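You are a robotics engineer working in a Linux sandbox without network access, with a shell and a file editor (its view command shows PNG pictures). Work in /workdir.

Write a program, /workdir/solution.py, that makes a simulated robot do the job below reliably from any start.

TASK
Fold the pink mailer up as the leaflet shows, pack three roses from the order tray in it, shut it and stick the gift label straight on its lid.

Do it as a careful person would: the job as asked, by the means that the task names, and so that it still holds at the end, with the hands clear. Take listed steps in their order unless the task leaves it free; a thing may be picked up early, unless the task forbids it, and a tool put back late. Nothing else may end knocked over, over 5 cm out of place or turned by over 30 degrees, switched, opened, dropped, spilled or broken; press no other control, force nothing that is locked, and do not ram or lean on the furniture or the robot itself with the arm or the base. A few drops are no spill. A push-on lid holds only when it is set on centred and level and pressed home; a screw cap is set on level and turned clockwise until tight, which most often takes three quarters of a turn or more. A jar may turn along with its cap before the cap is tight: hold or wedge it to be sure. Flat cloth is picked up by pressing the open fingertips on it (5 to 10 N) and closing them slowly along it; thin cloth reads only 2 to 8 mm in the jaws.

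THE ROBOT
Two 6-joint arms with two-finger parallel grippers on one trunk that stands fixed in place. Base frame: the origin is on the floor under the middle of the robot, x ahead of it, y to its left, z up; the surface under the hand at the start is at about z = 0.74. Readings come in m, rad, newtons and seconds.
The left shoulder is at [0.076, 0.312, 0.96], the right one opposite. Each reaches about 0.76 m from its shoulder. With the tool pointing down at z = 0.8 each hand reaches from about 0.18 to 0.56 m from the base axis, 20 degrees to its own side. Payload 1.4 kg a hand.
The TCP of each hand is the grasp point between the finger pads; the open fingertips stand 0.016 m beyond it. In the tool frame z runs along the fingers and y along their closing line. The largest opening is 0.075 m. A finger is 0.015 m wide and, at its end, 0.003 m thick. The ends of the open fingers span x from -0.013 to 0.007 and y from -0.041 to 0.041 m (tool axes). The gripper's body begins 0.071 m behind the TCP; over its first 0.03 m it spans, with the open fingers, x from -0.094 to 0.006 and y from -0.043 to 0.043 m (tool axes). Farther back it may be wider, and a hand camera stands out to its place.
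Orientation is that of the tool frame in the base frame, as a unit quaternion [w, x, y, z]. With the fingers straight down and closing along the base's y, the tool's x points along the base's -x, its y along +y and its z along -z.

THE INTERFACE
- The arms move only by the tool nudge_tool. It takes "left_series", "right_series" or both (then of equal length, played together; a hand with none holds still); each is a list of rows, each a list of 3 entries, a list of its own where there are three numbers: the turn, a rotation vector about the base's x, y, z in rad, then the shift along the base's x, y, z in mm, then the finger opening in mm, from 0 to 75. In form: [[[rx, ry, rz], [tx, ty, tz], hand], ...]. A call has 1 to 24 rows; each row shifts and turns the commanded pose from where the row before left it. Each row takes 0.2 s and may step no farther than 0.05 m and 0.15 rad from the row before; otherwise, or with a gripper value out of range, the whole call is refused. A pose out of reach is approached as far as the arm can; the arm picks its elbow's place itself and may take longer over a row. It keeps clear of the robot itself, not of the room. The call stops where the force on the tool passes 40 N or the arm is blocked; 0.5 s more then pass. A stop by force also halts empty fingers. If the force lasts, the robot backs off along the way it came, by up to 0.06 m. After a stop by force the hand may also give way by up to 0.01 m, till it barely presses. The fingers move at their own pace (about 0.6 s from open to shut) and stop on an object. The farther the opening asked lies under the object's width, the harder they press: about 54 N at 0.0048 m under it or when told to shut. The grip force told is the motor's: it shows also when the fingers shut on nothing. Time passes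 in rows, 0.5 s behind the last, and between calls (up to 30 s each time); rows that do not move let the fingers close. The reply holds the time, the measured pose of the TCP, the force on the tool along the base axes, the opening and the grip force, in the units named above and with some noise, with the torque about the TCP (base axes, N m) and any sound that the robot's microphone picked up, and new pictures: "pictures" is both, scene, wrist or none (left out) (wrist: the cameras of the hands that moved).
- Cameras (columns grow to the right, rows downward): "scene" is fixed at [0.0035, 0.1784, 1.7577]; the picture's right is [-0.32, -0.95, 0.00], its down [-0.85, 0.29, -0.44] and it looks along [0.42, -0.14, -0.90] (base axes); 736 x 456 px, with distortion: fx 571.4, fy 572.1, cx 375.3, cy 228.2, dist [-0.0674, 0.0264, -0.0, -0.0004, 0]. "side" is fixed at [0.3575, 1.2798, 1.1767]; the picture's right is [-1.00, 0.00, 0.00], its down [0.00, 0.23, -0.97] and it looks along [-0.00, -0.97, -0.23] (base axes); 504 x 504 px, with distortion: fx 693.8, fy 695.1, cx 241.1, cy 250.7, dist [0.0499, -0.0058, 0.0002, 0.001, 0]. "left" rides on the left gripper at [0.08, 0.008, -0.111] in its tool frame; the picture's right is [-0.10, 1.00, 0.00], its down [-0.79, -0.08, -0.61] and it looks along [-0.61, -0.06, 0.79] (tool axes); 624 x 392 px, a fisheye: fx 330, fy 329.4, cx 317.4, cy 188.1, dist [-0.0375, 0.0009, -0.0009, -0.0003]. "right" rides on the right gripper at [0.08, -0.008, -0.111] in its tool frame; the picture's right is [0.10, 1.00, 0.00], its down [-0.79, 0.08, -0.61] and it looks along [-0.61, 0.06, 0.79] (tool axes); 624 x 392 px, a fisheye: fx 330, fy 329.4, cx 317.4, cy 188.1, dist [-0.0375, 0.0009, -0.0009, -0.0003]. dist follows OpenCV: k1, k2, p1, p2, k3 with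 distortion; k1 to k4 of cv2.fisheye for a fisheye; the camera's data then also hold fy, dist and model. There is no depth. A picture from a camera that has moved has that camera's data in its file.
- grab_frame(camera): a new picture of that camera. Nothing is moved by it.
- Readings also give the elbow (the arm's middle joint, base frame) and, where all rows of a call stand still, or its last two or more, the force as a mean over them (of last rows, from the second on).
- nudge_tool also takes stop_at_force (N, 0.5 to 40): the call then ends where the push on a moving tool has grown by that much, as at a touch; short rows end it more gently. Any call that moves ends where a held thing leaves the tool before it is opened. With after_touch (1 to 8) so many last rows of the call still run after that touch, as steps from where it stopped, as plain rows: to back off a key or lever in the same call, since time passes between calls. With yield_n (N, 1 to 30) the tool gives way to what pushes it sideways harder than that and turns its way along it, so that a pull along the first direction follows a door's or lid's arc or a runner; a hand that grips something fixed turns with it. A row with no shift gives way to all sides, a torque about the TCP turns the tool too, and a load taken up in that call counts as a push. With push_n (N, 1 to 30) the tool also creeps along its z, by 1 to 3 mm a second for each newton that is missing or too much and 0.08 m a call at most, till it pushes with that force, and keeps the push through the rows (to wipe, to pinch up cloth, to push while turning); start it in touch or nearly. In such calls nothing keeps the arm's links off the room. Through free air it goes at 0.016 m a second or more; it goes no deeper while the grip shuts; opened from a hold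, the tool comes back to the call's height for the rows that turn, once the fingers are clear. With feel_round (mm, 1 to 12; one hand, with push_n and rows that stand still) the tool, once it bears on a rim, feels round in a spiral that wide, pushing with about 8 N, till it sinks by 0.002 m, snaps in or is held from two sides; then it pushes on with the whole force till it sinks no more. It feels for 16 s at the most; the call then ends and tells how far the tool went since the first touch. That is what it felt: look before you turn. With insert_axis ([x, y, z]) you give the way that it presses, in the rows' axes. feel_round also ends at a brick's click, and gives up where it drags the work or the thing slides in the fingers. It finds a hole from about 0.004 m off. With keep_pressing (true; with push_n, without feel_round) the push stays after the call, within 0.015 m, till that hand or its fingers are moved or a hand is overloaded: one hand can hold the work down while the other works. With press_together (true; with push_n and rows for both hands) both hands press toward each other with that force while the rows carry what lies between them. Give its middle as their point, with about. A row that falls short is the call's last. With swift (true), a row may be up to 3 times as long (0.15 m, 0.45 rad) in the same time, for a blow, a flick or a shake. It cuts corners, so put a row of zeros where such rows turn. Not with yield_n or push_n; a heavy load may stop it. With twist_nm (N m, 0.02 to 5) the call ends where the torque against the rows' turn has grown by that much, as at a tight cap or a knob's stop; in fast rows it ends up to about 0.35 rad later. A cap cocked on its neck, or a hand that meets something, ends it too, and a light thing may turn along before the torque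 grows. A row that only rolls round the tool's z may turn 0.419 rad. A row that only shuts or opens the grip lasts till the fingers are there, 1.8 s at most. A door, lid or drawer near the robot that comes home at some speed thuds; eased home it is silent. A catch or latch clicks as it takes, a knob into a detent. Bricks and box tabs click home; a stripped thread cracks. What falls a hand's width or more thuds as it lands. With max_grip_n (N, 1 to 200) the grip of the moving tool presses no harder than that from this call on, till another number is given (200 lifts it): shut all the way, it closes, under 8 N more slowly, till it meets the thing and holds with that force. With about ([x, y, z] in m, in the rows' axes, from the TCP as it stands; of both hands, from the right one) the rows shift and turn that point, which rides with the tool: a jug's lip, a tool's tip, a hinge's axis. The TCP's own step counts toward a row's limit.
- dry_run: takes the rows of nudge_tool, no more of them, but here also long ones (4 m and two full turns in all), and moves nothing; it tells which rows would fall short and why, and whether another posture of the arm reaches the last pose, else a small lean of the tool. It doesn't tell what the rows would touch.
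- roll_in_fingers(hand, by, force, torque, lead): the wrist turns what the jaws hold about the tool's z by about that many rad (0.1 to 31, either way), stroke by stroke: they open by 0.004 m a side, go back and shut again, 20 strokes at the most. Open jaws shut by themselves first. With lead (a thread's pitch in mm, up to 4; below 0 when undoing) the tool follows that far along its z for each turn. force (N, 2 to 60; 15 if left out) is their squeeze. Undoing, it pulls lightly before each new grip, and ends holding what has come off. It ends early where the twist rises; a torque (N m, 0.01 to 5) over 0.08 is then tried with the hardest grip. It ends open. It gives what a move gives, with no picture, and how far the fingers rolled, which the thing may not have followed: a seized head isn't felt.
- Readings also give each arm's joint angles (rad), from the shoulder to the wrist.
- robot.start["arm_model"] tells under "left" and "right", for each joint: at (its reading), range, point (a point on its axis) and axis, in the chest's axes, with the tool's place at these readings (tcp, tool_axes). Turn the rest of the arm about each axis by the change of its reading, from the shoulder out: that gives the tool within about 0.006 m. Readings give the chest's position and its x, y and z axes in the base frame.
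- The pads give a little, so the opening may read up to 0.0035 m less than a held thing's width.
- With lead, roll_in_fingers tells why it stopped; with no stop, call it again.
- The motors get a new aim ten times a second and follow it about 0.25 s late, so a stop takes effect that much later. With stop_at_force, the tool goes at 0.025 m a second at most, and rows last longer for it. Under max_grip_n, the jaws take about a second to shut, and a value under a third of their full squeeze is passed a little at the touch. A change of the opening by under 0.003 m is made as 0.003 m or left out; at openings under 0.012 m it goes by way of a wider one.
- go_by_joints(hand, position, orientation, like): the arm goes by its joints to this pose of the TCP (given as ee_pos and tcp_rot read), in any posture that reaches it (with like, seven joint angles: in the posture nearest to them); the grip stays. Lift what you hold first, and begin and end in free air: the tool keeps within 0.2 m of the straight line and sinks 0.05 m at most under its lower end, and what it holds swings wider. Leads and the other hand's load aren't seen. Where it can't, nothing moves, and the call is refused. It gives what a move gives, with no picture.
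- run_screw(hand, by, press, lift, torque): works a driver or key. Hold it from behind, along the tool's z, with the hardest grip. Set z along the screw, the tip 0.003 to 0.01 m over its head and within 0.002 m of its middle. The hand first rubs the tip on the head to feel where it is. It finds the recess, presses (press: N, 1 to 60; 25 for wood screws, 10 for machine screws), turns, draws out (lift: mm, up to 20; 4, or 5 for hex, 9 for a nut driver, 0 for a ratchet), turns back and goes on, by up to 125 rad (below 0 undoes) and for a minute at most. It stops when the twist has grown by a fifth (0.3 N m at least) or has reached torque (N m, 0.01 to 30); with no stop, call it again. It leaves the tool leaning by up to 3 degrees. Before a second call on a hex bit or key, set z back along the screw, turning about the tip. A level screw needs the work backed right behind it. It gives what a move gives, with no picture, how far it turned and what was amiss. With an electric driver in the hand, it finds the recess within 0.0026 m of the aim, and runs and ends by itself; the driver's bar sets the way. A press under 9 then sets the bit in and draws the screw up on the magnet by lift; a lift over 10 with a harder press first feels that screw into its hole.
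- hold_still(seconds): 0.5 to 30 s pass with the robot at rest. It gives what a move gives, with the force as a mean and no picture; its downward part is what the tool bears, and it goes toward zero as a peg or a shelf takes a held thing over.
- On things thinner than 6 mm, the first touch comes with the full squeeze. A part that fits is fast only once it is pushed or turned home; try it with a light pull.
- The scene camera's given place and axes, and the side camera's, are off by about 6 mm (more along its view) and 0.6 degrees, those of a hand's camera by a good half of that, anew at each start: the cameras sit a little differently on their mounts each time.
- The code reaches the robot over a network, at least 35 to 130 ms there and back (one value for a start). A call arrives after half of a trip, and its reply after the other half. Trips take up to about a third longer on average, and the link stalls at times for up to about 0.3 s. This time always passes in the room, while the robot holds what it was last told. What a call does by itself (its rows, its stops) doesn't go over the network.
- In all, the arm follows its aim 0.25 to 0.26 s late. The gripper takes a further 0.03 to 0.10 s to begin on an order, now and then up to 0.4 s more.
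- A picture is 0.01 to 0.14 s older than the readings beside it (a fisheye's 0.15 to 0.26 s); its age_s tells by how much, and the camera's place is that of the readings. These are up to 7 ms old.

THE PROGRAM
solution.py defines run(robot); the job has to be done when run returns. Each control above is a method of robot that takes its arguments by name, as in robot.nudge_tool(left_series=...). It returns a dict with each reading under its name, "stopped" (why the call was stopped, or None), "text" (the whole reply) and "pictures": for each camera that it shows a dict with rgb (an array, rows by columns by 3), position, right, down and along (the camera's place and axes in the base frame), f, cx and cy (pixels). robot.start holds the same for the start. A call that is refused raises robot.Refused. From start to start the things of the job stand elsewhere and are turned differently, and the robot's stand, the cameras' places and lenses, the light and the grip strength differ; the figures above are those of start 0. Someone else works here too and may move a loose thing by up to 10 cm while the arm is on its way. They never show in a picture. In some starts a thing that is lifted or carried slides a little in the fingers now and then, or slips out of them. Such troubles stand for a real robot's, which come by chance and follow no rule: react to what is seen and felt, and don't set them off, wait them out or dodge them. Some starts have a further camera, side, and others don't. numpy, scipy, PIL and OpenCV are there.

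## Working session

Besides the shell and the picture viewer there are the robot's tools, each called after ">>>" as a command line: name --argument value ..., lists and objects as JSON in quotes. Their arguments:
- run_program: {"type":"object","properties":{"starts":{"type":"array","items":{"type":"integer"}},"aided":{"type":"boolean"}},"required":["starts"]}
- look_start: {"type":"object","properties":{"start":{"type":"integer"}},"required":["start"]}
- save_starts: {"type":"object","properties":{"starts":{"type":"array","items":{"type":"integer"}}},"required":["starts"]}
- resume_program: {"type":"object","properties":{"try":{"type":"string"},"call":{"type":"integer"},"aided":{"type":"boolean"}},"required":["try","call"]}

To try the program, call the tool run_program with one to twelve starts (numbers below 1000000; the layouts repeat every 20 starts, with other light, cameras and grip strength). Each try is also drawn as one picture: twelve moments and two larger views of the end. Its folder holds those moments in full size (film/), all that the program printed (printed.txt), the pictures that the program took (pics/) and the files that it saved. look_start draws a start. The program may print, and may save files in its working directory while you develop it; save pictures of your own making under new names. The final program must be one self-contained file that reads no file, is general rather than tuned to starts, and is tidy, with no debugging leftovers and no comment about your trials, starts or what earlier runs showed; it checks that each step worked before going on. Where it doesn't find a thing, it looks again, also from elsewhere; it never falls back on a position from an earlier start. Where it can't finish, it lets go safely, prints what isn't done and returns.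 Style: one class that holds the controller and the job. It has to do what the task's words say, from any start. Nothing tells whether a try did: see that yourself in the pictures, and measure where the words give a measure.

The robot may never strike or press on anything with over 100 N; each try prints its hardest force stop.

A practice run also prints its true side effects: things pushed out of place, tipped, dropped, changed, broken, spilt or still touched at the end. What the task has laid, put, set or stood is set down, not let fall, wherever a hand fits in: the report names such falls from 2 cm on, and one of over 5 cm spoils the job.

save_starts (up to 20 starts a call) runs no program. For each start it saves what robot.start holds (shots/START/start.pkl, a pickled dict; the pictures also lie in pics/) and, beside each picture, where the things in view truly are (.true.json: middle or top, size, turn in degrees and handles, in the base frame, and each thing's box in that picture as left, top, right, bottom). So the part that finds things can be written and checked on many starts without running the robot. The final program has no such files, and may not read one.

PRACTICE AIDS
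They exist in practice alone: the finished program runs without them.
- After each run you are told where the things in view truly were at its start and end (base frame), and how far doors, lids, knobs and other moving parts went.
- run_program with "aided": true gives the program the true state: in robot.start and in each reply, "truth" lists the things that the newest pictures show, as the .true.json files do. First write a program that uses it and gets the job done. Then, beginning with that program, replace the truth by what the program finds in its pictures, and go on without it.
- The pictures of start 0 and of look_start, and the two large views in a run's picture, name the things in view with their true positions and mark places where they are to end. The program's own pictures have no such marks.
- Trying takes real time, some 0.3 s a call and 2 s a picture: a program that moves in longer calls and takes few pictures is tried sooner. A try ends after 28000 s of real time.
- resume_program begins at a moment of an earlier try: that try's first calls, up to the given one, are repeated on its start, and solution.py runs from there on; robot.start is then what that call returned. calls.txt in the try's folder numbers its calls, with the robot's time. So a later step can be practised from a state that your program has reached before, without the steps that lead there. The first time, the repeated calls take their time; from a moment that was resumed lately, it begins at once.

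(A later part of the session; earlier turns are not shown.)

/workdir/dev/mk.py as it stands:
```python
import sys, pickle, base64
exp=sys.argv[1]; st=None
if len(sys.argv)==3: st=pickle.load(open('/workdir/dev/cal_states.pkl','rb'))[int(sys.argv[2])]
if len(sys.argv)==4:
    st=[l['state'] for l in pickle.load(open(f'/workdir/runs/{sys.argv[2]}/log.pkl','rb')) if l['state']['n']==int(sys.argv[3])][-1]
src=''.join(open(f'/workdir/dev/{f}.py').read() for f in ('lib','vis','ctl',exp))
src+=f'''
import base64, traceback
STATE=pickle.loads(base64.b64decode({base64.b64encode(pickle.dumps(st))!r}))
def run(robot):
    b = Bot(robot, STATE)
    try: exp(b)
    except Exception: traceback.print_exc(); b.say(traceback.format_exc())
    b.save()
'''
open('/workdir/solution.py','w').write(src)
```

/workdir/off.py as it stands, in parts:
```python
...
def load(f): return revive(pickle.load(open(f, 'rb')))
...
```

```bash
cd /workdir && cat src/f_fold.py
```

```text
    # ------------------------------------------------------------------ moves that many steps share

    def until(self, done, step, failure, tries=3):
        """Repeats a step till it has worked."""
        for attempt in range(tries):
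            if done():
                return
            step(attempt)
        if not done():
            raise self.Failed(failure)

    def aside(self, side):
        """A hand's waiting place, clear of the mailer however it is folded, and with it in view."""
        return min((self.at(side, (-25 - nearer, 205, 180 - nearer / 4), (10, 0, 25)) for nearer in range(0, 81, 20)),
                   key=lambda way: self.awkward(side, [way]))

    def play(self, side, path, **options):
        self.travel(side, path[0])
        self.go(side, *path[1:], **options)

    def path_press(self, side, point, turn, push):
        down = self.at(side, point, turn, force=(0, 0, -push), speed=4)
        return [self.eased(down, 40, 30), self.eased(down, 8, 15), self.eased(down, 0, 4), down]

    def press(self, side, point, turn, push):
        path = self.path_press(side, point, turn, push)
        self.play(side, path[:2])
        self.settle(side)
        self.go(side, *path[2:])

    def release(self, side, gap=None, draw=45):
        """Takes the force off a hand, opens it to this gap, and draws it back along its fingers."""
        eased = self.eased(self.way[side])
        opened = eased._replace(gap=gap or eased.gap)
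        self.go(side, eased, *[opened] * 3, self.drawn(opened, 10, 6), self.drawn(opened, draw))

    def grip(self, side, path, least=1.2, most=5):
        """Follows the path with open fingers and shuts them; tells whether they hold card, and lets go if not."""
        self.play(side, path)
        if path[-1].gap:
            self.settle(side)
        self.go(side, path[-1]._replace(gap=0), hold=4)
        held = least < self.gap(side) < most
        if not held:
            self.release(side, path[0].gap)
        return held

    def hold_down(self, side, push=9):
        """A hand that holds a wall presses the mailer on the table just where it is, with no strain sideways."""
        self.offset[side] = np.zeros(3)
        self.go(side, self.way[side]._replace(point=self.to_base(self.tip(side)), force=np.array([0., 0., -push])))

    def swung(self, way, end, angle):
        """This Way, turned along with the front or back wall."""
        return self.turned(way, 1, -end * angle, (54 * end, 0, 1.5))

    # ------------------------------------------------------------------ the back and front walls

    def path_pry_ear(self, side, force=8.5):
        """One fingertip pushes on the cut edge of the flat back ear and takes it up by friction."""
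        turn, u = (0, 0, 12), 77

        def edge(angle, push, lift, radius=49.5):
            c, s = self.unit(angle)
            return self.at(side, (u, 85 + radius * c, radius * s), turn, 50,
                           (0, -push * c - lift * s, lift * c - push * s), 1, 4)
        return [self.at(side, (u, 142, 50), turn, 50, finger=1), self.at(side, (u, 142, 12), turn, 50, finger=1),
                edge(0, 0, -2, 57), *(edge(0, force * share, -2) for share in (.12, .25, .45, .6, .8, 1, 1)),
                *(edge(angle, np.interp(angle, (20, 50), (force, 6)), min(2, angle / 9)) for angle in range(4, 56, 4)),
                edge(45, 2, 1), self.at(side, (u, 142, 35), turn, 50, finger=1, speed=8)]

    def path_grip_ear(self, side, angle):
        """The outer finger slides down behind the lifted back ear and stands it up; then the fingers shut on it."""
        def pad(angle, depth, gap=40, push=2.5, off=0.):
            (c, s), (co, so) = self.unit(angle), self.unit(25)
            way = self.at(side, (72, 85 + 49.5 * c + 1.5 * s - depth * so + off, 49.5 * s - depth * co),
                          (0, 0, 25), gap, (0, -push * s, push * c), 1, 5)
            return way._replace(axes=way.axes @ self.rot(1, 0.14))
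        depth = min(20, 49.5 * self.unit(angle)[1] - 1)
        return [pad(angle, depth, push=0, off=8), pad(angle, depth, push=0),
                *(pad(angle + (60 - angle) * share, depth + (28 - depth) * share) for share in (.25, .5, .75, 1)),
                pad(65, 28, 26, 1), pad(65, 28, 14, 1), pad(65, 28, 0, 1, -1.5)]

    def path_lift_wall(self, side, grip):
        """The held ear swings the back wall up till its crease gives, and is let go where the wall stays."""
        grip = self.eased(grip, speed=12)
        rest = self.swung(grip, BACK, 27)
        return [*(self.swung(grip, BACK, angle) for angle in range(7, 57, 7)), rest,
                self.shifted(rest, (0, 15 * side, 0))._replace(gap=40), self.shifted(rest, (-20, 30 * side, 60))._replace(gap=40)]

    def path_flatten_ear(self, side):
        """The shut fingers press the back ear flat again."""
        def tip(angle, push, off=4):
            point = self.spot(('ear', BACK, LEFT), (78, 118, off), {('ear', BACK, LEFT): angle})
            return self.at(side, point, (0, -20, 0), 0, (0, 0, -push), speed=8)
        return [self.eased(tip(45, 0, 12), 45, 25), tip(45, 0, 12), tip(20, 2), tip(-8, 3), tip(15, 0),
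                self.eased(tip(15, 0), 70, 25)]

    def path_turn_lid_over(self, side):
        """The shut fingers go under the lifted tuck, swing the lid over the base and slide down to press the wall."""
        def tip(angle, v=50, push=1., speed=16):
            c, s = self.unit(angle)
            radius, share = np.interp(angle, (85, 130), (180, 92)), np.clip(angle / 100, 0, 1)
            force = np.array([-s, -1.6 * (1 - share), c]) - 0.6 * (angle > 85) * np.array([c, 0, s])
            return self.at(side, (54 + radius * c + 3 * s, v - 25 * share ** 3, 3 + radius * s),
                           (0, -25 * (1 - share), np.interp(angle, (110, 170), (45, 15))), 0,
                           push * 270 / radius * force, speed=speed)
        start = self.fold['wall', BACK]
        return [tip(start + 15, 135, 0, 30), tip(start - 6, 115, 0, 20), tip(start - 6, 65, 0),
                tip(start + 3, 55, 0.6, 6), *(tip(angle) for angle in np.linspace(start + 12, 126, 10)),
                *(self.behind_wall(side, *stage) for stage in
                  ((130, 80, 3, 3), (128, 65, 4, 4), (130, 54, 5, 4), (138, 54, 7, 1), (146, 54, 9, 0), (150, 54, 14, 0)))]

    def behind_wall(self, side, angle, radius, push, slide, speed=6):
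        c, s = self.unit(angle)
        return self.at(side, (54 + radius * c + 3 * s, 25, 3 + radius * s), (0, 0, 25), 0,
                       (-push * s - slide * c, 0, push * c - slide * s), speed=speed)

    def path_leave_wall(self, side):
        return [*(self.behind_wall(side, *stage) for stage in ((148, 54, 4, 0), (135, 56, 1, 0), (110, 75, 0, -1, 12))),
                *(self.at(side, point, (0, 0, 45), speed=20) for point in ((70, 40, 120), (85, 60, 170), (85, 160, 170)))]

    def path_tip_over(self, side):
        """The shut fingers push the upright lid back till the mailer lies on it."""
        def tip(angle, v=0, push=0.3, speed=10):
            (c, s), radius = self.unit(angle), np.interp(angle, (20, 80), (155, 185))
            return self.at(side, (54 + radius * c - 5 * s, v, radius * s + 5 * c), (-80, -30 + (90 - angle) / 5, 35),
                           force=(push * s, 0, -push * c), speed=speed)
        start = self.fold['wall', BACK] + 18
        return [tip(start, 160, 0), tip(start, 0, 0, 25), *(tip(angle) for angle in (80, 65, 50, 35, 25, 18, 18, 18)),
                self.eased(tip(18), 50, 12)]

    def on_front_wall(self, side, share, gap=0, height=25):
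        """The Way at which the fingers straddle the front wall, when that share of the way to standing is done.

        The tipped mailer first rocks forward as a whole, so that the crease then bends the right way.
        """
        tilt, lift = (self.fold[part] * (1 - share) for part in ('tilt', 'lift'))
        wall, push = np.interp(tilt, (5, 55), (87, self.fold['wall', FRONT])), np.interp(tilt, (45, 70), (3, 0))
        way = self.swung(self.at(side, (-54, 30 + 0.7 * height, height), (-90, 0, 35), gap, speed=12), FRONT, tilt + wall - 90)
        c, s = self.unit(tilt)
        return self.shifted(way, (108 - 108 * c, 0, 108 * s + lift))._replace(force=np.array([0., 0., -push]))

    def path_nudge_wall(self, side, goal):
        """The shut fingers push the upright lid by its wing, so that the back wall passes to this angle."""
        now = self.fold['wall', BACK]
        way = np.sign(goal - now)

        def tip(angle, v=100, speed=12):
            return self.at(side, self.spot('lid', (185, v, 1.5 - 5.5 * way), {('wall', BACK): angle}),
                           (0, 5, 45) if way > 0 else (0, -45, 40), speed=speed)
        return [tip(now - 20 * way, 170), tip(now - 20 * way), tip(now - 4 * way), tip(goal, speed=6), tip(goal), tip(goal),
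                tip(now - 12 * way, speed=8), tip(now - 12 * way, 170, 20)]

    # ------------------------------------------------------------------ the ears and the side walls

    def path_fold_ear(self, side, end, goal=162):
        """The shut fingers push a standing wall's ear round its crease, toward the wall's inner face; and the way out."""
        ear, wall = ('ear', end, LEFT), self.fold['wall', end]
        stages = (-25, 0, 25, 50, 100, 150)
        turns = {BACK: [(5, 5, 38), (5, 5, 40), (5, -3, 42), (15, -13, 40), (45, -30, 30), (50, -40, 25)],
                 FRONT: [(30, 5, 15), (30, 0, 15), (30, -8, 15), (35, -15, 15), (35, -22, 15), (10, -17, 15)]}[end]
        walls = {BACK: (wall, 88, 90, 90, 90, 88), FRONT: [wall] * 6}[end]

        def tip(angle, push=0.55 - 0.25 * end, radius=32.5 - 2.5 * end, speed=8):
            *turn, lean = [np.interp(angle, stages, column) for column in (*np.transpose(turns), walls)]
            point, ahead = self.spot(ear, [(80 * end, 85 + radius, -4), (80 * end, 85 + radius, -3)],
                                     {ear: angle, ('wall', end): lean})
            return self.at(side, point, turn, 0, (ahead - point - [0, 0, angle > 100]) * push, speed=speed)
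        start = self.fold['ear', end, side]
        return ([tip(start - 20, 0, 72, 20), tip(start - 28, 0, speed=15),
                 *(tip(angle) for angle in np.linspace(start, goal, 10)), tip(goal, 1.5)],
                [tip(goal * .75, 0), tip(goal * .45, 0), tip(goal * .3, 0, 60), self.eased(tip(goal * .3, 0, 90), 40, 25)])

    def path_roll(self, side):
        """The fingers raise a side flap and roll it over, opening on the way; they straddle it and close."""
        parts = 'outer', 'top', 'inner'
        start = np.maximum([self.fold[part, side] for part in parts], (15, 0, 0))

        def pad(v, z, out, gap, force=(0, 0), speed=6, finger=-1):
            return self.at(side, (-12, v, z), (0, -33, out), gap, (0, *force), finger, speed)

        def on_flap(angles, radius, out, gap, push, inward=0., off=3):
            _, v, z = self.spot(('inner', LEFT), (0, 152.1 + radius, -off), dict(zip(product(parts, [LEFT]), angles)))
            c, s = self.unit(sum(angles))
            return pad(v, z, out, gap, (-push * s - inward, push * c))
        if start.sum() > 115:
            path = [pad(v, z, out, gap, (-push, 0), 8, 1) for v, z, out, gap, push in
                    ((165, 70, 45, 72, 0), (140, 22, 45, 72, 0), (112, 30, 45, 72, 1), (92, 45, 40, 50, 2))]
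            path += [pad(62, 62, 28, 34), pad(63, 48, 12, 32, (1, -6), 3), pad(64, 34, 0, 32, (2, -4), 3)]
        else:
            if self.fold['outer', side] < 15:
                path = [pad(226, 70, 30, 0), pad(220, 8, 30, 0, speed=12), pad(199, 8, 30, 0, (-1, 0)),
                        pad(198, 22, 30, 0, (-1.5, 0.5))]
            else:
                path = [on_flap(start, radius, 30, 0, 0, off=12) for radius in (90, 40)]
            path += [on_flap(start + share * np.maximum([80, 35, 10] - start, 0), 42, 30 - 15 * share, 62 * share - 9,
                             1, 1.5 - share) for share in np.linspace(.15, 1, 6)]
            path += [on_flap(np.maximum(angles, start), 36, out, 56, 3, 1) for angles, out in
                     (((88, 35, 12), 13), ((90, 40, 20), 11), ((90, 45, 30), 8), ((90, 50, 40), 5))]
            path += [pad(50, 45, 0, 56, (0, -5), 5), pad(52, 28, 0, 56, (2, -3), 5), pad(66, 30, 0, 38, (0, -1), 4)]
        return path + [pad(85 - gap / 2, 30, 0, gap, (0, -1), 5) for gap in (30, 22, 14, 14)]

    def on_rolled_wall(self, side, height, gap=0, push=0):
        return self.at(side, (-12, 85, height), (0, -33, 0), gap, (0.2 * push, 0, -push), speed=4)

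    def tip_up(self, side):
        """The holding hand tips the mailer till this side's flap is off the table; gives how far its edge has moved."""
        hold, (tcp, axes), edge = self.way[-side], self.tool(-side), (0, 207 * side, 0)
        in_hand = (self.to_base(edge) - tcp) @ axes
        for angle in (7, 11, 15):
            self.go(-side, self.turned(hold._replace(force=0.2 * hold.force, speed=4), 0, angle * side, (0, -88 * side, 0)))
            tcp, axes = self.tool(-side)
            moved = self.to_mailer(tcp + axes @ in_hand) - edge
            self.last_score = moved
            if moved[2] > 25:
                break
        return moved * [1, 1, 0]

    def path_take_side_wall(self, side, u=-22, z=38, lean=38):
        down = self.at(side, (u, 85, z), (0, -lean, 0), 26, speed=12)
        return [self.drawn(down, 60), down]

    # ------------------------------------------------------------------ the lid

    def on_wing(self, side, angle, gap=0, draw=0, speed=10):
        """The Way at which the fingers straddle a wing of the upright lid, or are drawn back from there."""
        way = self.turned(self.at(side, (0, 0, 0), (-90, 0, 45), gap, speed=speed), 2, side * angle, (0, 0, 0))
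        way = self.turned(way, 1, 90 - self.fold['wall', BACK] - self.fold['lid'], (0, 0, 0))
        point = self.spot(('wing', side), (170, side * 108, 1.5), {('wing', side): angle})
        return self.drawn(way._replace(point=self.to_base(point)), draw, speed)

    def path_bend_wing(self, side):
        return [self.on_wing(side, angle) for angle in (15, 30, 45, 60, *[75] * 10, 60, 38)]

    def path_pinch_wing(self, side):
        """One of the open fingers pushes the upright lid's wing right round; then both pinch it against the lid."""
        wing = ('wing', LEFT)

        def pad(angle, gap=70, push=1., radius=36, speed=8):
            lid = self.fold['lid'] + np.interp(angle, (-10, 10, 40, 80), (0, 8, 8, 0))
            at, ahead = self.spot(wing, [(162, 76.4 + radius, -4), (162, 76.4 + radius, -3)], {wing: angle, 'lid': lid})
            return self.at(side, at, (90, 0, 50), gap, (ahead - at) * push, 1, speed)
        return ([pad(-20, push=0, radius=90), pad(0, push=0, speed=15),
                 *(pad(angle, push=np.interp(angle, (45, 90), (1.6, 1))) for angle in range(30, 136, 15)),
                 pad(145, 52), pad(152, 36), pad(160, 22), pad(170, 12), pad(188, 0, 0)],
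                [*(pad(angle, gap, 0, speed=2) for angle, gap in ((152, 36), (120, 70), (85, 70))),
                 pad(60, push=0), pad(0, push=0, radius=94, speed=20)])

    def on_tuck(self, side, lid, tuck, gap=0, radius=33, speed=10):
        """The Way at which the fingers straddle the tuck from its tip."""
        way = self.at(side, (0, 0, 0), (90, 0, 30), gap, speed=speed)
        way = self.turned(way, 1, 90 - self.fold['wall', BACK] - lid - tuck, (0, 0, 0))
        return way._replace(point=self.to_base(self.spot('tuck', (215.5 + radius, 25 * side, 1.5),
                                                         {'lid': lid, 'tuck': tuck})))

    def path_bend_tuck(self, side):
        stages = (0, 15), (0, 30), (0, 45), (0, 60), (-15, 85), (-35, 115), (-25, 85), (-15, 60)
        return [self.on_tuck(side, *stage) for stage in stages]

    def path_lower_lid(self, side):
        """The shut fingers push the upright lid forward from behind, till it stays half shut."""
        def tip(angle, push=0., off=2, speed=8):
            c, s = self.unit(angle)
            force = np.array([-c, 0, -s]) + 0.8 * (angle < 45) * np.array([s, 0, -c])
            return self.at(side, self.spot('lid', (199, 8, -off), {'lid': angle}),
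                           (-90, np.interp(angle, (0, 60), (22, 0)), 30), 0, push * force, speed=speed)
        start = self.fold['lid']
        return [tip(start, off=25), tip(start, off=4), *(tip(angle, 1.1) for angle in np.linspace(start, 40, 4)[1:]),
                tip(60, 0.7), *[tip(78, 0.5)] * 10, tip(50), tip(35), tip(35, off=40, speed=15)]

    def path_shut_lid(self, side):
        """The front fingertip bends the tuck in and leads it behind the front wall; the other presses the lid home."""
        def front(lid, tuck, off=1., speed=6):
            at, ahead = self.spot('tuck', [(240.5, 8, -off), (240.5, 8, 1 - off)], {'lid': lid, 'tuck': tuck})
            return self.at(side, at, (-90, -15, 30), 50, (ahead - at) * (tuck - self.fold['tuck']) / 20, -1, speed)

        def back(angle, push=0., off=1):
            return self.at(side, self.spot('lid', (165, 8, -off), {'lid': angle}), (-90, 10, 30), 60, (0, 0, -push), 1, 6)
        lid, tuck = self.fold['lid'], self.fold['tuck']
        return [front(lid, tuck, 40), front(lid, tuck, 6, 12), front(lid, tuck), front(lid, 90),
                *(front(angle, 115) for angle in np.linspace(lid + 5, 66, 4)), front(72, 112),
                back(75, 1.5), back(82, 2), back(90, 4), *[back(90, 10)] * 10, back(90), back(90, off=40)]

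    # ------------------------------------------------------------------ roses and label

    def on_rose(self, place, spin, lean, gap, rise=0, speed=25):
        """The Way at which the fingers are round the head of a rose that stands at this place."""
        axes = self.rot(2, np.radians(spin)) @ self.rot(1, -np.radians(lean)) @ DOWN
        return Way(place + [0, 0, (35 + rise) / 1000] + axes @ [0.006, 0, 0.014], axes, gap, np.zeros(3), 0, speed)

    def path_set_rose(self, slot, gap=0):
        u, v, spin, lean = slot
        return [self.on_rose(self.to_base((u - short, v, 0)), np.degrees(self.yaw) + spin, lean, gap, rise, speed)
                for short, rise, speed in ((15, 80, 20), (5, 53, 10), (0, 0, 8))]

    def on_label(self, middle, yaw, hold, u, z, gap=0, speed=10):
        """The right hand's Way for a label's near end: u along it and z over its middle; hold is slant and lean."""
        (slant, lean), frame = np.radians(hold), self.rot(2, yaw)
        axes = frame @ self.rot(1, -lean) @ self.rot(0, slant) @ self.rot(2, -np.pi / 2) @ DOWN
        return Way(middle + frame @ [u, 0, z] / 1000, axes, gap, np.zeros(3), 0, speed)

    def path_lay_label(self, hold, middle):
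        return [self.on_label(middle, self.yaw, hold, u, z, speed=4) for u, z in LAY]

    def label_hold(self):
        """The hold on the label that is easiest both at the feeder and over the lid."""
        def cost(hold):
            ways = [self.on_label(*self.label, hold, u, z) for u, z in ((-70, 25), PEEL[0], PEEL[-1])]
            ways += self.path_lay_label(hold, self.to_base(LABEL_PLACE))
            return self.awkward(RIGHT, ways, 'feeder', 'label') + abs(hold[0] - 25) + 3 * abs(hold[1] - 60)
        return min(product(range(-20, 61, 5), range(45, 71, 5)), key=cost)
```

```bash
cd /workdir && cat src/z_dev.py mk.py off.py ed.py sm lg mo py; cat exp/y2.py; ls runs | tail -30
```

```text
import pickle, base64, traceback, time
np.set_printoptions(precision=1, suppress=True, linewidth=200)
TN = {'front wall': ('wall', FRONT), 'back wall': ('wall', BACK), 'lid': 'lid', 'tuck flap': 'tuck'}
for _s, _n in NAME.items():
    TN.update({_n + ' front ear': ('ear', FRONT, _s), _n + ' back ear': ('ear', BACK, _s), _n + ' outer wall': ('outer', _s), _n + ' wall top': ('top', _s), _n + ' inner wall': ('inner', _s), _n + ' lid wing': ('wing', _s)})
SHORT = {v: ''.join(w[0] for w in k.split()) for k, v in TN.items()}; SHORT.update(tuck='tk', tilt='tilt', lift='lift', roll='roll')
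def plain(x):
    if isinstance(x, (Way, Block, View)): return ['#' + type(x).__name__, *map(plain, x)]
    if isinstance(x, dict): return {k: plain(v) for k, v in x.items()}
    if isinstance(x, (list, tuple)): return type(x)(map(plain, x))
    if isinstance(x, np.ndarray) and x.ndim == 3 and x.dtype == np.uint8: return ['#png', cv2.imencode('.png', x)[1].tobytes()]
    if isinstance(x, np.ndarray) and x.ndim == 2 and x.dtype == bool: return ['#mask', cv2.imencode('.png', np.uint8(x))[1].tobytes()]
    return x
def rich(x):
    if isinstance(x, list) and x and isinstance(x[0], str) and x[0][:1] == '#':
        if x[0] == '#png': return cv2.imdecode(np.frombuffer(x[1], np.uint8), 1)
        if x[0] == '#mask': return cv2.imdecode(np.frombuffer(x[1], np.uint8), 0) > 0
        return globals()[x[0][1:]](*map(rich, x[1:]))
    if isinstance(x, dict): return {k: rich(v) for k, v in x.items()}
    if isinstance(x, (list, tuple)): return type(x)(map(rich, x))
    return x
def r0(x): return str(np.round(x).astype(int).tolist()).replace(' ', '')
class Stop(BaseException): pass
class Spy:
    def __init__(s, robot, dev): s.__dict__.update(r=robot, d=dev)
    def __getattr__(s, name):
        f = getattr(s.r, name)
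        if name in ('start', 'Refused'): return f
        def call(**kw):
            o = f(**kw); s.d.n += 1; s.d.note(o)
            if name not in ('dry_run', 'grab_frame'):
                extra = [l for l in o['text'].split('\n') if not l.startswith(('t:', 'left_', 'right_', 'chest', 'stops so far', 'left joints', 'right joints'))]
                if extra: s.d.say('   !!', s.d.n, str(extra)[:300])
            return o
        return call
class Dev(Packer):
    def __init__(s, robot, state=None):
        s.txt = open('log.txt', 'w'); s.pk = open('log.pkl', 'wb'); s.n = 0; s.true = {}; s.shown = {}; s.T = {}; s.last_truth = []
        super().__init__(robot); s.robot = Spy(robot, s)
        if state: s.__dict__.update(state)
        s.note(robot.start)
    def say(s, *a): print(*a, file=s.txt, flush=True)
    def note(s, o):
        if not o.get('truth'): return
        s.last_truth = o['truth']; s.T.update({t['name']: t for t in o['truth']})
        roses = [t for t in o['truth'] if t['name'] == 'rose']
        if roses: s.T['roses'] = roses
        T = {t['name'][12:]: t for t in o['truth'] if t['name'].startswith('pink mailer')}
        s.true.update({TN[k]: t['now'] for k, t in T.items() if k in TN})
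        m = T.get('')
        if m:
            y = np.radians(m['yaw'] + 90); U = np.array([np.cos(y), np.sin(y), 0])
            if abs(m['tilt']) < 2:
                def uz(n): p = (np.array(T[n]['pivot']) - m['centre']) * 1000; return complex(p @ U, p[2])
                for n in T:
                    if 'back wall' not in T and n in ('left back ear', 'right back ear', 'lid'): s.true['wall', BACK] = np.degrees(np.angle(uz(n) - 54))
                    if 'front wall' not in T and n in ('left front ear', 'right front ear'): s.true['wall', FRONT] = np.degrees(np.angle(-np.conj(uz(n) + 54)))
                w = np.exp(1j * np.radians(s.true.get(('wall', BACK), 0)))
                for n in T:
                    if 'lid' not in T and n in ('left lid wing', 'right lid wing', 'tuck flap'): s.true['lid'] = np.degrees(np.angle((uz(n) - 54 - 57.3 * w) / w))
            c, sn = s.unit(m['tilt'])
            K = {'front wall': (54 - 108 * c, 0), 'back wall': (54, 0), 'left outer wall': (54 - 54 * c, 88.3), 'right outer wall': (54 - 54 * c, -88.3)}
            a = [(54 - 54 * c, 0)] + [v for k, v in K.items() if k in T]; b = [m['centre'][:2]] + [T[k]['pivot'][:2] for k in K if k in T]
            a = np.array(a) / 1000 @ [1, 1j]; b = np.array(b) @ [1, 1j]
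            y = np.angle(np.sum((b - b.mean()) * np.conj(a - a.mean())) + 0.003 * np.exp(1j * y)); o = b.mean() - a.mean() * np.exp(1j * y)
            g = getattr(s, 'gauge', (0, 0)); o = o * np.exp(1j * g[1]) + g[0]; s.pose = np.array([o.real, o.imag, 0.74]), y + g[1]; s.true.update(tilt=m['tilt'], lift=round(1000 * (m['centre'][2] - .7415) - 54 * sn) * (m['tilt'] > 3))
    def news(s):
        now = {SHORT[k]: round(v) for k, v in s.true.items()}
        L = s.T.get('gift label'); g = getattr(s, 'gauge', (0, 0))
        if L and s.true.get('lid', 0) > 80: p = L['centre'][:2] @ np.array([1, 1j]) * np.exp(1j * g[1]) + g[0]; now['label'] = r0([*s.to_mailer(np.array([p.real, p.imag, L['centre'][2]])), L['yaw'] + 90 + np.degrees(g[1] - s.pose[1]), L['tilt']])
        if hasattr(s, 'pose'): now['box'] = r0([*s.to_mailer(s.pose[0])[:2], np.degrees(s.pose[1] - s.yaw)])
        out = ' '.join(f'{k}={v}' for k, v in sorted(now.items()) if s.shown.get(k, 0) != v); s.shown = now
        return out
    def state(s): return {k: v for k, v in s.__dict__.items() if k not in ('robot', 'reply', 'pk', 'txt')}
    def mark(s, tag, **kw):
        pickle.dump(plain(dict(tag=tag, n=s.n, state=s.state(), reply={k: v for k, v in s.reply.items() if k != 'pictures'}, **kw)), s.pk); s.pk.flush()
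    def move(s, paths, hold=0, **options):
        st = [f for f in traceback.extract_stack()[:-1] if f.name not in ('go', 'move')]
        tag = st[-1].name
        if getattr(s, 'watch', 0) and tag != 'travel' and s.last_truth: options.setdefault('pictures', 'wrist')
        super().move(paths, hold, **options); t = s.news()
        for h, p in paths.items():
            tip = s.tip(h)
            if tag != 'travel' or getattr(s, 'loud', 0): s.say(f"{s.n} {tag} {NAME[h][0]} {r0(tip)} d={r0(tip - s.to_mailer(p[-1].point))} F={r0(np.array(s.reply[NAME[h] + '_contact_force']) @ s.rot(2, s.yaw))} g={s.gap(h):.1f} {t}"); t = ''
        if t: s.say(s.n, tag, t)
    def snap(s, cam='side'):
        if cam in s.robot.start['pictures'] or cam in getattr(s, 'cams', ()): s.robot.grab_frame(camera=cam)
    def fit_errors(s, sights):
        ok = super().fit_errors(sights); s.say('fit', ok, np.array(s.last_score), s.news())
        if not ok: s.mark('sights', sights=sights)
        elif hasattr(s, 'pose'): d = s.yaw - s.pose[1]; s.gauge = s.origin[:2] @ [1, 1j] - s.pose[0][:2] @ [1, 1j] * np.exp(1j * d), d; s.pose = s.origin, s.yaw
        return ok
    def survey(s, views):
        ok = super().survey(views); s.mark('survey', views=views[:1] if ok or len(views) == 1 else views); return ok
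    def fit_mailer(s, views, changed):
        who = traceback.extract_stack()[-3].name; s.mark('fit', views=views, changed=changed, who=who, own=True); t = s.news()
        ok = super().fit_mailer(views, changed); s.news()
        fresh = {TN[x['name'][12:]] for x in s.last_truth if x['name'][12:] in TN}
        e = [f'{SHORT[k]}={s.fold[k]:.0f}' for k in s.fold if k in changed or k in s.true and abs(s.fold[k] - s.true[k]) > 5]
        if hasattr(s, 'pose'): e.append(s.shown['box'])
        s.say(s.n, 'LOOK', who, t, '=>', 'ok' if ok else 'BAD', f'{s.misfit[0]:.2f}/{s.misfit[1]}', *e); s.mark(who); return ok
    def let_go(s, side):
        s.mark('let_go'); return super().let_go(side)
    def until(s, done, step, failure, tries=3):
        super().until(done, step, failure, tries)
        if 'flat mailer' in failure: s.mark('calibrate')
    def fold_mailer(s): s.stage(super().fold_mailer)
    def pack_roses(s): s.stage(super().pack_roses)
    def shut_mailer(s): s.stage(super().shut_mailer)
    def stick_label(s): s.stage(super().stick_label)
    def stage(s, f):
        try: f()
        except Exception as e: s.say('EXC', repr(e), [f'{f.name}:{f.lineno}' for f in traceback.extract_tb(e.__traceback__) if f.name not in ('until', '<lambda>')][1:]); raise
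        s.mark(f.__name__); s.say('=====', f.__name__, s.n, s.reply['t'])
    def look_at(s, side, target):
        v = super().look_at(side, target); s.mark('at', view=v, target=target, who=traceback.extract_stack()[-2].name); return v
    def find_roses(s, views, middle, half):
        r = super().find_roses(views, middle, half); g = getattr(s, 'gauge', (0, 0))
        T = [(t['centre'][:2] @ np.array([1, 1j]) * np.exp(1j * g[1]) + g[0], t['tilt']) for t in s.T.get('roses', [])]
        s.say(s.n, 'roses', [r0(s.to_mailer(p)[:2]) for p in r], 'true', [r0([*s.to_mailer(np.array([p.real, p.imag, 0]))[:2], t]) for p, t in T]); return r
    def tip_up(s, side):
        r = super().tip_up(side); s.say('   edge', r0(s.last_score)); return r
    def best_place(s, *a):
        p = super().best_place(*a); s.say('place', r0([*s.origin[:2] * 1000, np.degrees(s.yaw)]), p and r0([*p[0][:2] * 1000, np.degrees(p[1])]), r0(s.last_score)); return p
    def route(s, side, start, goal, gap):
        c = super().route(side, start, goal, gap); room = s.clearance(side, np.linspace(c[:-1], c[1:], 15, axis=1), gap).ravel()
        if room.min() < min(8, room[0] - 2, room[-1] - 2): s.say('   tight route', NAME[side], r0([room[0], room.min(), room[-1], room.argmin()]))
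        return c
def run(robot):
    st = rich(pickle.loads(base64.b64decode(STATE)))
    if st: st = min(st, key=lambda x: np.abs(np.r_[x[0]['left_joint angles'], x[0]['right_joint angles']] - np.r_[robot.start['left_joint angles'], robot.start['right_joint angles']]).sum())[1]
    b = Exp(robot, st)
    if not st: b.cams = list(robot.start['pictures'])
    try: b.exp()
    except Stop: b.say('stop')
    except Exception as e: b.say('EXC', repr(e), [f'{f.name}:{f.lineno}' for f in traceback.extract_tb(e.__traceback__)][2:])
    b.say('end t', b.reply['t'], 'cpu', round(time.process_time()))
"""mk.py EXP [RUN:TAG-or-CALL ...]"""
import sys, pickle, base64, glob
def source(): return ''.join(open(f).read() for f in sorted(glob.glob('/workdir/src/[a-y]_*.py')))
def marks(run):
    with open(sorted(glob.glob(f'/workdir/runs/{run}') or glob.glob(f'/workdir/runs/{run}*'))[0] + '/log.pkl', 'rb') as f:
        while True:
            try: yield pickle.load(f)
            except EOFError: return
if __name__ == '__main__':
    st = []
    for a in sys.argv[2:]:
        run, key = a.split(':')
        l = [l for l in marks(run) if key in (str(l['n']), l['tag'])][-1]
        st.append((l['reply'], l['state'])); print(run, 'call', l['n'], l['tag'])
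    src = source() + open('/workdir/src/z_dev.py').read() + open(f'/workdir/exp/{sys.argv[1]}.py').read() + f'\nSTATE = {base64.b64encode(pickle.dumps(st))!r}\n'
    compile(src, 'solution.py', 'exec'); open('/workdir/solution.py', 'w').write(src)
"""offline helpers: from off import *"""
import sys, pickle, json, glob, io, time
sys.path.insert(0, '/workdir'); sys.path.append('/workdir/dev')
import mk
from mont import mont
from mk import marks
_src = mk.source() + open('/workdir/src/z_dev.py').read()
open('/workdir/tmp/whole.py', 'w').write(_src)
exec(compile(_src, '/workdir/tmp/whole.py', 'exec'), globals())
np.set_printoptions(precision=1, suppress=True, linewidth=200)
class Fake:
    class Refused(Exception): pass
    def __init__(s, n): s.start = pickle.load(open(f'/workdir/shots/{n}/start.pkl', 'rb'))
    def grab_frame(s, camera): return s.start
def bot(x=.35, y=0, yaw=0, n=5):
    b = Packer(Fake(n)); b.origin = np.array([x, y, .74]); b.yaw = np.radians(yaw); return b
def setfold(b, **kw):
    for k in b.fold:
        n = k if isinstance(k, str) else k[0]
        if n == 'wall': n = 'front' if k[1] == FRONT else 'back'
        if n in kw: b.fold[k] = kw[n]
def truth(n):
    T = {}
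    for f in glob.glob(f'/workdir/shots/{n}/pics/*.true.json'):
        j = json.load(open(f)); j = j['things'] if isinstance(j, dict) else j
        for t in j: T[(t['name'], *np.round(t['centre'], 2)) if t['name'] == 'rose' else t['name']] = t
    return T

_B = None
def revive(m):
    global _B
    _B = _B or Fake(5)
    m = rich(m); b = Packer(_B); b.__dict__.update(m['state']); b.reply = m['reply']; return b, m
def runs(prefix): return sorted((d.split('/')[-1] for p in prefix.split() for d in glob.glob(f'/workdir/runs/{p}*')))
def draw(b, v, things=True, mask=True):
    im = v.picture['rgb'][..., ::-1].copy()
    if mask and v.hidden is not None: cv2.drawContours(im, cv2.findContours(np.uint8(v.hidden), cv2.RETR_LIST, cv2.CHAIN_APPROX_NONE)[0], -1, (255, 255, 0), 1)
    for k, t in (b.things.items() if things else []):
        c = np.array([[-1, -1, -1], [-1, 1, -1], [-1, 1, -.06], [-1, -1, -.06]] if k == 'leaflet' else [[1, 1, 1], [1, -1, 1], [-1, -1, 1], [-1, 1, 1]])
        if k != 'trunk': cv2.polylines(im, [np.int32(b.project(v, t.middle + c * t.half @ t.axes.T))], True, (0, 255, 0), 1)
    return im
def load(f): return revive(pickle.load(open(f, 'rb')))
def wire(b, v, im=None, col=(0, 255, 0)):
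    im = v.picture['rgb'][..., ::-1].copy() if im is None else im
    for p, o in OUTLINE.items():
        pts = np.vstack([np.linspace(a, c, 5)[:-1] for a, c in zip(o, np.roll(o, -1, 0))])
        P = b.to_base(b.spot(p, np.c_[pts, np.full(len(pts), 1.5)]))
        cv2.polylines(im, [np.int32(np.clip(b.project(v, P), -3000, 3000) * 8)], True, col, 1, cv2.LINE_AA, 3)
    return im
def settrue(b): b.origin, b.yaw = b.pose; b.fold = {**b.fold, **b.true}
"""from ed import *: sub(old, new) in whichever source holds it; put(text) replaces methods by name"""
import glob, re
FILES = sorted(glob.glob('/workdir/src/*.py'))
def sub(old, new, count=1):
    hits = [(f, open(f).read()) for f in FILES if old in open(f).read()]
    n = sum(s.count(old) for _, s in hits)
    if n != count and count: print(f'!! {n} hits for', old[:70]); return
    for f, s in hits: open(f, 'w').write(s.replace(old, new))
def span(s, name):
    m = re.search(r'^(    @\w+\n)?    def %s\(.*?\n(?=\n*(    [@d#]|\S|\Z))' % name, s, re.S | re.M)
    return m and m.span()
def put(text, after=None):
    for part in re.split(r'\n\n(?=    [@d])', text.strip('\n')):
        name = re.search(r'def (\w+)', part)[1]
        for key, add in ((name, 0), (after, 1)):
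            f = next((f for f in FILES[:-1] if key and span(open(f).read(), key)), None)
            if f:
                s = open(f).read(); a, b = span(s, key)
                open(f, 'w').write((s[:b] + '\n' if add else s[:a]) + part + '\n' + s[b:]); break
        else: print('!! no place for', name)
        after = name
def drop(*names):
    for name in names:
        f = next(f for f in FILES[:-1] if span(open(f).read(), name)); s = open(f).read(); a, b = span(s, name); open(f, 'w').write(s[:a - 1] + s[b:])
def show(*names):
    for name in names:
        for f in FILES[:-1]:
            s = open(f).read()
            if span(s, name): print(s[slice(*span(s, name))])
if __name__ == '__main__':
    import sys; show(*sys.argv[1:])
#!/usr/bin/env python3
import sys, glob, re, itertools
for d in sorted(x for p in sys.argv[1:] for x in glob.glob(f'/workdir/runs/{p}*')):
    L = open(d + '/log.txt').read().split('\n'); who = [l.split()[2] for l in L if ' LOOK ' in l]
    usual = dict(fold_ear=2, pack_rose=3, shut_mailer=2, raise_walls=1)
    rep = [f'{k}x{n}' for k, g in itertools.groupby(who) if (n := len(list(g))) > usual.get(k, 1)]
    print(d.split('/')[-1], *rep, 'clicks', [l.split()[1] for l in L if 'click' in l], 'thuds', [l.split()[1] for l in L if 'thud' in l], 'hard places', [l.split()[-1] for l in L if l.startswith('place') and int(l.split(',')[-1][:-1]) > 150], *[l[:200] for l in L if l.startswith(('EXC', 'end', '   tight', 'Not'))])
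#!/bin/bash
for r in $(ls /workdir/runs | tail -${1:-1}); do echo $r; cut -c1-330 /workdir/runs/$r/log.txt | tail -${T:-999}; done
#!/bin/bash
# mo CAM N : montage of the last N pictures of a camera of the last run
d=/workdir/runs/$(ls /workdir/runs | tail -1); [ -n "$R" ] && d=$(ls -d /workdir/runs/$R*)
python3 - $1 $(ls $d/pics/*$1.png | tail -$2 | head -${H:-99}) <<'PY'
import sys, os, cv2; sys.path.insert(0, '/workdir/dev'); from mont import mont
s = float(os.environ.get('S', 0.7)); c = int(os.environ.get('C', 4))
if sys.argv[1] == 'side': mont([cv2.imread(f)[130:400, 70:430] for f in sys.argv[2:]], '/workdir/tmp/a.png', c, int(540 * s), int(405 * s))
else: mont(sys.argv[2:], '/workdir/tmp/a.png', c, int(624 * s), int(392 * s))
PY
#!/bin/bash
cd /workdir; PYTHONPATH=$PYTHONPATH:/workdir python3 "$@"
class Exp(Dev):
    def exp(s):
        s.watch = 1; s.work()
075_start5
076_start12
076_start18
076_start5
076_start9
077_start9
078_start0
078_start13
078_start17
078_start18
078_start2
078_start7
078_start8
079_start18
080_start17
081_start21
081_start23
081_start24
081_start26
081_start28
081_start30
081_start31
081_start34
081_start36
081_start37
081_start38
081_start39
082_start23
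083_start23
084_start23
```

```bash
cd /workdir && sed -n 240,266p src/a_head.py; for r in 21 26 30; do echo == $r; sed -n '/LOOK lower_lid/,$p' runs/081_start$r/log.txt | cut -c1-170; done
```

```text
    # ------------------------------------------------------------------ readings

    def joints(self, side):
        r = self.reply[NAME[side] + '_joint angles']
        return np.array([-side * r[0], r[1], r[3], r[4], side * (r[5] - np.pi / 2), side * r[6]])

    def gap(self, side):
        return self.reply[NAME[side] + '_finger_gap'] * 1000

    def reading(self, side):
        """The joints' angles and their commands."""
        return self.joints(side), self.solve(side, *self.command[side])

    def strain(self, side, q, command):
        """The joint angles less what the load bends them by, and where each joint stands in its play."""
        ahead, behind = self.trail(side, q, 1), self.trail(side, q, -1)
        lag, friction = command - q - (ahead + behind) / 2, np.maximum(0.6 * (ahead - behind), 0.003)
        heading = np.clip(lag / friction, -1, 1)
        return q - (lag - heading * friction) * STIFFNESS * GIVE, heading

    def tool(self, side):
        return self.true_tool(side, *self.strain(side, *self.reading(side)), self.error[side])

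    def tip(self, side):
        """Where the working fingertip is, in the mailer's frame."""
        tcp, axes = self.tool(side)
        return self.to_mailer(tcp + axes @ [0, self.way[side].finger * self.gap(side) / 2000, 0.016])
== 21
599 LOOK lower_lid  => ok 0.04/0 l=37 tk=63 [-1,-1,0]
   !! 602 ['stopped in row 14 (right hand): the force on the tool passed its limit at 46 N (the readings are from after the stop); the commanded pose is now the measured 
603 play r [-5,-8,95] d=[0,0,-2] F=[0,0,-1] g=60.7 fw=89 l=91 label=[123,-281,75,46,0] tk=88
609 LOOK shut_lid  => ok 0.01/0 bw=99 l=94 tk=82 [-6,-1,0]
610 release l [-15,110,95] d=[0,2,-4] F=[4,-1,-1] g=0.0 
611 travel box=[-5,-1,0]
616 LOOK shut_mailer  => ok 0.02/0 tk=82 [-2,0,0]
===== shut_mailer 616 1182.5
617 travel box=[-3,-1,0]
621 play r [104,-300,74] d=[0,-1,-2] F=[-4,2,2] g=24.1 
622 take_label r [106,-299,83] d=[1,-1,2] F=[-1,-2,-2] g=0.4 label=[122,-280,82,46,0]
623 take_label r [112,-290,153] d=[-2,-1,-2] F=[-1,0,-2] g=0.4 label=[125,-276,136,46,39]
625 travel box=[-2,-1,0] label=[2,-16,111,2,37]
626 settle r [-20,-19,124] d=[-2,-1,-4] F=[0,1,-3] g=0.4 label=[3,-14,111,2,37]
627 travel label=[2,-14,110,2,37]
630 stick_label r [-20,-20,95] d=[-3,-2,-5] F=[-2,0,3] g=0.4 label=[3,-14,82,3,36]
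633 stick_label r [-19,-18,90] d=[-2,0,-3] F=[-1,0,3] g=0.4 label=[7,-11,79,3,30]
636 stick_label r [-23,-18,77] d=[-2,0,-3] F=[0,-1,3] g=0.4 label=[6,-13,72,3,17]
639 stick_label r [-24,-19,66] d=[0,-1,-3] F=[1,-1,3] g=0.4 box=[-3,-1,0] label=[5,-12,67,3,2]
643 play l [23,-20,64] d=[1,-2,1] F=[-2,0,9] g=24.1 label=[5,-12,65,3,2]
644 stick_label r [-56,-20,71] d=[-3,-2,-5] F=[2,0,-4] g=12.6 l=92 label=[3,-13,59,3,3] riw=98 rwt=82
647 stick_label l [23,-20,67] d=[1,-2,-4] F=[-3,2,0] g=24.1 
648 stick_label l [9,-22,75] d=[7,-4,4] F=[4,-1,-1] g=24.1 
649 stick_label l [-13,-19,65] d=[0,-1,-6] F=[0,0,-1] g=24.1 
650 stick_label l [-27,-19,66] d=[1,-1,-5] F=[0,0,-2] g=24.1 
651 release l [-20,-2,113] d=[4,0,0] F=[0,0,-2] g=24.1 
===== stick_label 654 1259.5
655 release l [15,23,214] d=[9,0,1] F=[-8,3,-2] g=20.0 fw=91
656 travel fw=89
657 travel fw=91
end t 1271.9 cpu 79
== 26
612 LOOK lower_lid  => ok 0.05/0 l=39 tk=63 [1,1,0]
616 play r [-4,-9,96] d=[2,-1,-1] F=[0,0,-2] g=58.9 box=[3,1,1] l=62 tk=104
617 travel box=[5,-1,3] bw=90 fw=89 l=43 tk=68
622 LOOK shut_lid  => ok 0.06/0 l=40 tk=73 [2,1,0]
626 play r [-3,-8,100] d=[2,0,3] F=[0,1,-2] g=58.9 l=66 tk=104
627 travel bw=91
632 LOOK shut_lid  => ok 0.05/0 l=87 tk=89 [2,2,0]
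633 release l [-5,112,98] d=[3,1,0] F=[3,-2,-2] g=0.0 l=65
634 travel fw=93
639 LOOK shut_mailer bw=90 fw=88 => ok 0.01/0 l=84 tk=89 [-1,0,0]
===== shut_mailer 639 1300.6
643 travel bw=88 l=69
644 play r [57,-269,78] d=[2,-2,2] F=[-1,2,2] g=24.6 l=70
645 settle r [54,-265,76] d=[-1,2,0] F=[0,0,2] g=24.6 
646 take_label r [56,-264,88] d=[0,3,7] F=[1,-1,-1] g=0.4 
647 take_label r [69,-267,159] d=[1,2,4] F=[-1,0,-3] g=0.4 l=69
648 travel bw=91 fw=89 l=65
652 stick_label r [-14,-18,104] d=[3,0,4] F=[-1,-1,3] g=0.4 l=66
655 stick_label r [-10,-19,101] d=[7,-1,8] F=[-2,-1,4] g=0.4 l=67 tk=103
658 stick_label r [-13,-19,88] d=[8,-1,8] F=[0,-2,6] g=0.4 l=79 tk=99
661 stick_label r [-14,-17,80] d=[10,1,11] F=[-1,-4,7] g=0.4 box=[0,2,1] l=86 label=[15,-20,74,-1,18] tk=94
664 travel label=[15,-20,74,-2,18]
665 play l [16,-19,71] d=[-6,-1,8] F=[-2,4,11] g=24.2 l=90 label=[16,-19,74,-2,10] tk=90
666 stick_label r [-40,-19,82] d=[13,-1,6] F=[6,-3,7] g=11.7 box=[0,3,1] l=91 label=[9,-24,60,2,3] tk=88
   tight route right [-5,-7,122,1]
667 travel l=92 label=[9,-24,59,2,3]
668 stick_label l [21,-25,78] d=[-1,-7,7] F=[-4,3,1] g=24.2 box=[0,3,0] label=[9,-24,58,2,3]
669 stick_label l [0,-17,67] d=[-2,1,-4] F=[8,-6,0] g=24.2 box=[0,3,1] l=91
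670 stick_label l [-12,-20,69] d=[1,-2,-2] F=[1,0,1] g=24.2 
671 stick_label l [-32,-16,65] d=[-4,2,-6] F=[-1,1,-4] g=24.2 
672 release l [-24,-3,114] d=[0,-1,0] F=[0,0,-2] g=24.2 
673 travel box=[0,2,1]
===== stick_label 675 1378.5
676 release l [21,39,199] d=[1,0,2] F=[-3,1,-1] g=19.9 
678 travel box=[0,3,1]
679 travel bw=92
end t 1391.9 cpu 80
== 30
605 LOOK lower_lid  => ok 0.04/0 l=38 tk=63 [0,1,0]
609 play r [-5,-9,95] d=[0,-1,-2] F=[0,-1,-2] g=59.0 box=[1,1,0] fw=89 l=91 label=[202,-253,75,33,0] lfe=91 tk=88
610 travel box=[1,1,1]
615 LOOK shut_lid  => ok 0.03/0 l=100 tk=76 [0,2,0]
616 release l [-8,106,97] d=[2,-3,-2] F=[5,-2,-2] g=0.0 lfe=90
617 travel fw=90 l=92
622 LOOK shut_mailer  => ok 0.02/0 l=99 tk=79 [-2,1,0]
===== shut_mailer 622 1208.5
623 travel fw=89 l=91
626 travel bw=90
627 play r [179,-269,79] d=[3,1,3] F=[-6,3,2] g=24.4 bw=91
628 settle r [179,-269,78] d=[2,1,2] F=[1,0,1] g=24.4 
629 take_label r [179,-267,86] d=[1,2,5] F=[3,-3,-2] g=0.2 label=[200,-253,84,33,1]
630 take_label r [189,-262,155] d=[1,1,0] F=[-1,0,-2] g=0.2 label=[205,-252,137,33,43]
631 travel label=[1,-19,113,0,43]
632 settle r [-21,-22,120] d=[-3,-4,-8] F=[-1,-2,2] g=0.2 label=[-2,-21,102,0,46]
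633 travel label=[-1,-20,103,0,44]
636 stick_label r [-18,-21,95] d=[-1,-3,-5] F=[0,-1,3] g=0.2 label=[4,-19,81,-1,34]
639 stick_label r [-20,-21,87] d=[-3,-3,-6] F=[1,0,2] g=0.2 label=[5,-20,77,-1,26]
642 stick_label r [-24,-19,75] d=[-3,-1,-5] F=[1,-1,3] g=0.2 label=[1,-18,71,0,14]
645 stick_label r [-26,-20,67] d=[-2,-2,-2] F=[1,-1,4] g=0.2 box=[-3,0,0] label=[0,-19,66,0,5]
648 travel label=[0,-19,66,0,3]
649 play l [23,-22,68] d=[1,-4,5] F=[0,-1,7] g=23.8 l=92 label=[0,-19,66,0,2]
650 stick_label r [-41,-10,78] d=[12,8,2] F=[2,0,2] g=12.1 label=[-3,-19,58,0,2] riw=98 rwt=81
652 stick_label l [17,-20,69] d=[-5,-2,-2] F=[7,-3,-1] g=24.0 label=[-3,-19,58,0,3]
653 stick_label l [4,-19,75] d=[2,-1,4] F=[-6,4,-2] g=24.0 
654 stick_label l [-13,-22,71] d=[0,-4,0] F=[-6,3,1] g=24.0 l=91
655 stick_label l [-27,-24,72] d=[1,-6,1] F=[-6,3,1] g=24.0 
656 release l [-29,-3,115] d=[1,-4,3] F=[5,-3,-2] g=24.0 
===== stick_label 659 1287.7
660 release l [2,50,200] d=[1,-1,10] F=[-6,1,-2] g=20.0 fw=88
662 travel fw=89
663 travel bw=92
end t 1300.3 cpu 79
```

```bash
cd /workdir && ls tmp/ros tmp/lab | head -100; ls tmp/*.py
```

```text
tmp/lab:
081_start21_629.pkl
081_start21_632.pkl
081_start21_635.pkl
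081_start21_638.pkl
081_start21_641.pkl
081_start21_654.pkl
081_start24_611.pkl
081_start24_614.pkl
081_start24_617.pkl
081_start24_620.pkl
081_start24_623.pkl
081_start24_636.pkl
081_start26_651.pkl
081_start26_654.pkl
081_start26_657.pkl
081_start26_660.pkl
081_start26_663.pkl
081_start26_675.pkl
081_start28_626.pkl
081_start28_629.pkl
081_start28_632.pkl
081_start28_635.pkl
081_start28_638.pkl
081_start28_650.pkl
081_start30_635.pkl
081_start30_638.pkl
081_start30_641.pkl
081_start30_644.pkl
081_start30_647.pkl
081_start30_659.pkl
081_start36_661.pkl
081_start36_664.pkl
081_start36_667.pkl
081_start36_670.pkl
081_start36_673.pkl
081_start36_686.pkl
081_start37_606.pkl
081_start37_609.pkl
081_start37_612.pkl
081_start37_615.pkl
081_start37_618.pkl
081_start37_631.pkl
081_start39_615.pkl
081_start39_618.pkl
081_start39_621.pkl
081_start39_624.pkl
081_start39_627.pkl
081_start39_640.pkl

tmp/ros:
081_start21_396.pkl
081_start21_419.pkl
081_start21_446.pkl
081_start24_406.pkl
081_start24_429.pkl
081_start26_407.pkl
081_start26_433.pkl
081_start26_456.pkl
081_start28_397.pkl
081_start28_419.pkl
081_start30_387.pkl
081_start30_410.pkl
081_start30_432.pkl
081_start36_403.pkl
081_start36_419.pkl
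081_start36_442.pkl
081_start36_465.pkl
081_start37_366.pkl
081_start37_388.pkl
081_start37_414.pkl
081_start39_378.pkl
081_start39_401.pkl
081_start39_428.pkl
tmp/cal.py
tmp/cal2.py
tmp/d1.py
tmp/d2.py
tmp/ds.py
tmp/e.py
tmp/ev.py
tmp/f_fold_old.py
tmp/geo.py
tmp/kp.py
tmp/l.py
tmp/lk.py
tmp/m.py
tmp/maps.py
tmp/rect.py
tmp/st.py
tmp/t.py
tmp/t1.py
tmp/t2.py
tmp/tab.py
tmp/v.py
tmp/v2.py
tmp/v3.py
tmp/whole.py
```

```bash
cd /workdir && ls start0/pics runs/081_start30 runs/081_start30/film; cat shots/0/pics/*scene.true.json | python3 -c "
import json,sys
j=json.load(sys.stdin)
j=j['things'] if isinstance(j,dict) else j
for t in j: print(t)" | cut -c1-420 | grep -v 'pink mailer '; cat runs/081_start30/printed.txt | head
```

```text
runs/081_start30:
calls.txt
film
film.png
log.pkl
log.txt
pics
printed.txt
solution.py

runs/081_start30/film:
00_0s.png
01_100s.png
02_245s.png
03_445s.png
04_565s.png
05_697s.png
06_854s.png
07_919s.png
08_1005s.png
09_1112s.png
10_1172s.png
11_1300s.png

start0/pics:
000_left.json
000_left.png
000_right.json
000_right.png
000_scene.json
000_scene.png
000_side.json
000_side.png
{'name': 'pink mailer', 'centre': [0.305, -0.104, 0.741], 'size': [0.176, 0.108, 0.003], 'yaw': -70.0, 'tilt': 0, 'foot_top_z': [0.74, 0.743], 'box': [411, 250, 519, 346]}
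{'name': 'rose', 'centre': [0.549, 0.34, 0.769], 'size': [0.045, 0.045, 0.05], 'yaw': -79.0, 'tilt': 0, 'foot_top_z': [0.744, 0.794], 'box': [190, 236, 214, 260]}
{'name': 'rose', 'centre': [0.47, 0.244, 0.769], 'size': [0.045, 0.045, 0.05], 'yaw': 141.0, 'tilt': 0, 'foot_top_z': [0.744, 0.794], 'box': [249, 255, 274, 281]}
{'name': 'rose', 'centre': [0.476, 0.32, 0.769], 'size': [0.045, 0.045, 0.05], 'yaw': -149.0, 'tilt': 0, 'foot_top_z': [0.744, 0.794], 'box': [208, 264, 233, 291]}
{'name': 'gift label', 'centre': [0.432, -0.339, 0.815], 'size': [0.05, 0.075, 0.0], 'yaw': -123.0, 'tilt': 0, 'foot_top_z': [0.815, 0.816], 'box': [542, 192, 569, 203]}
```

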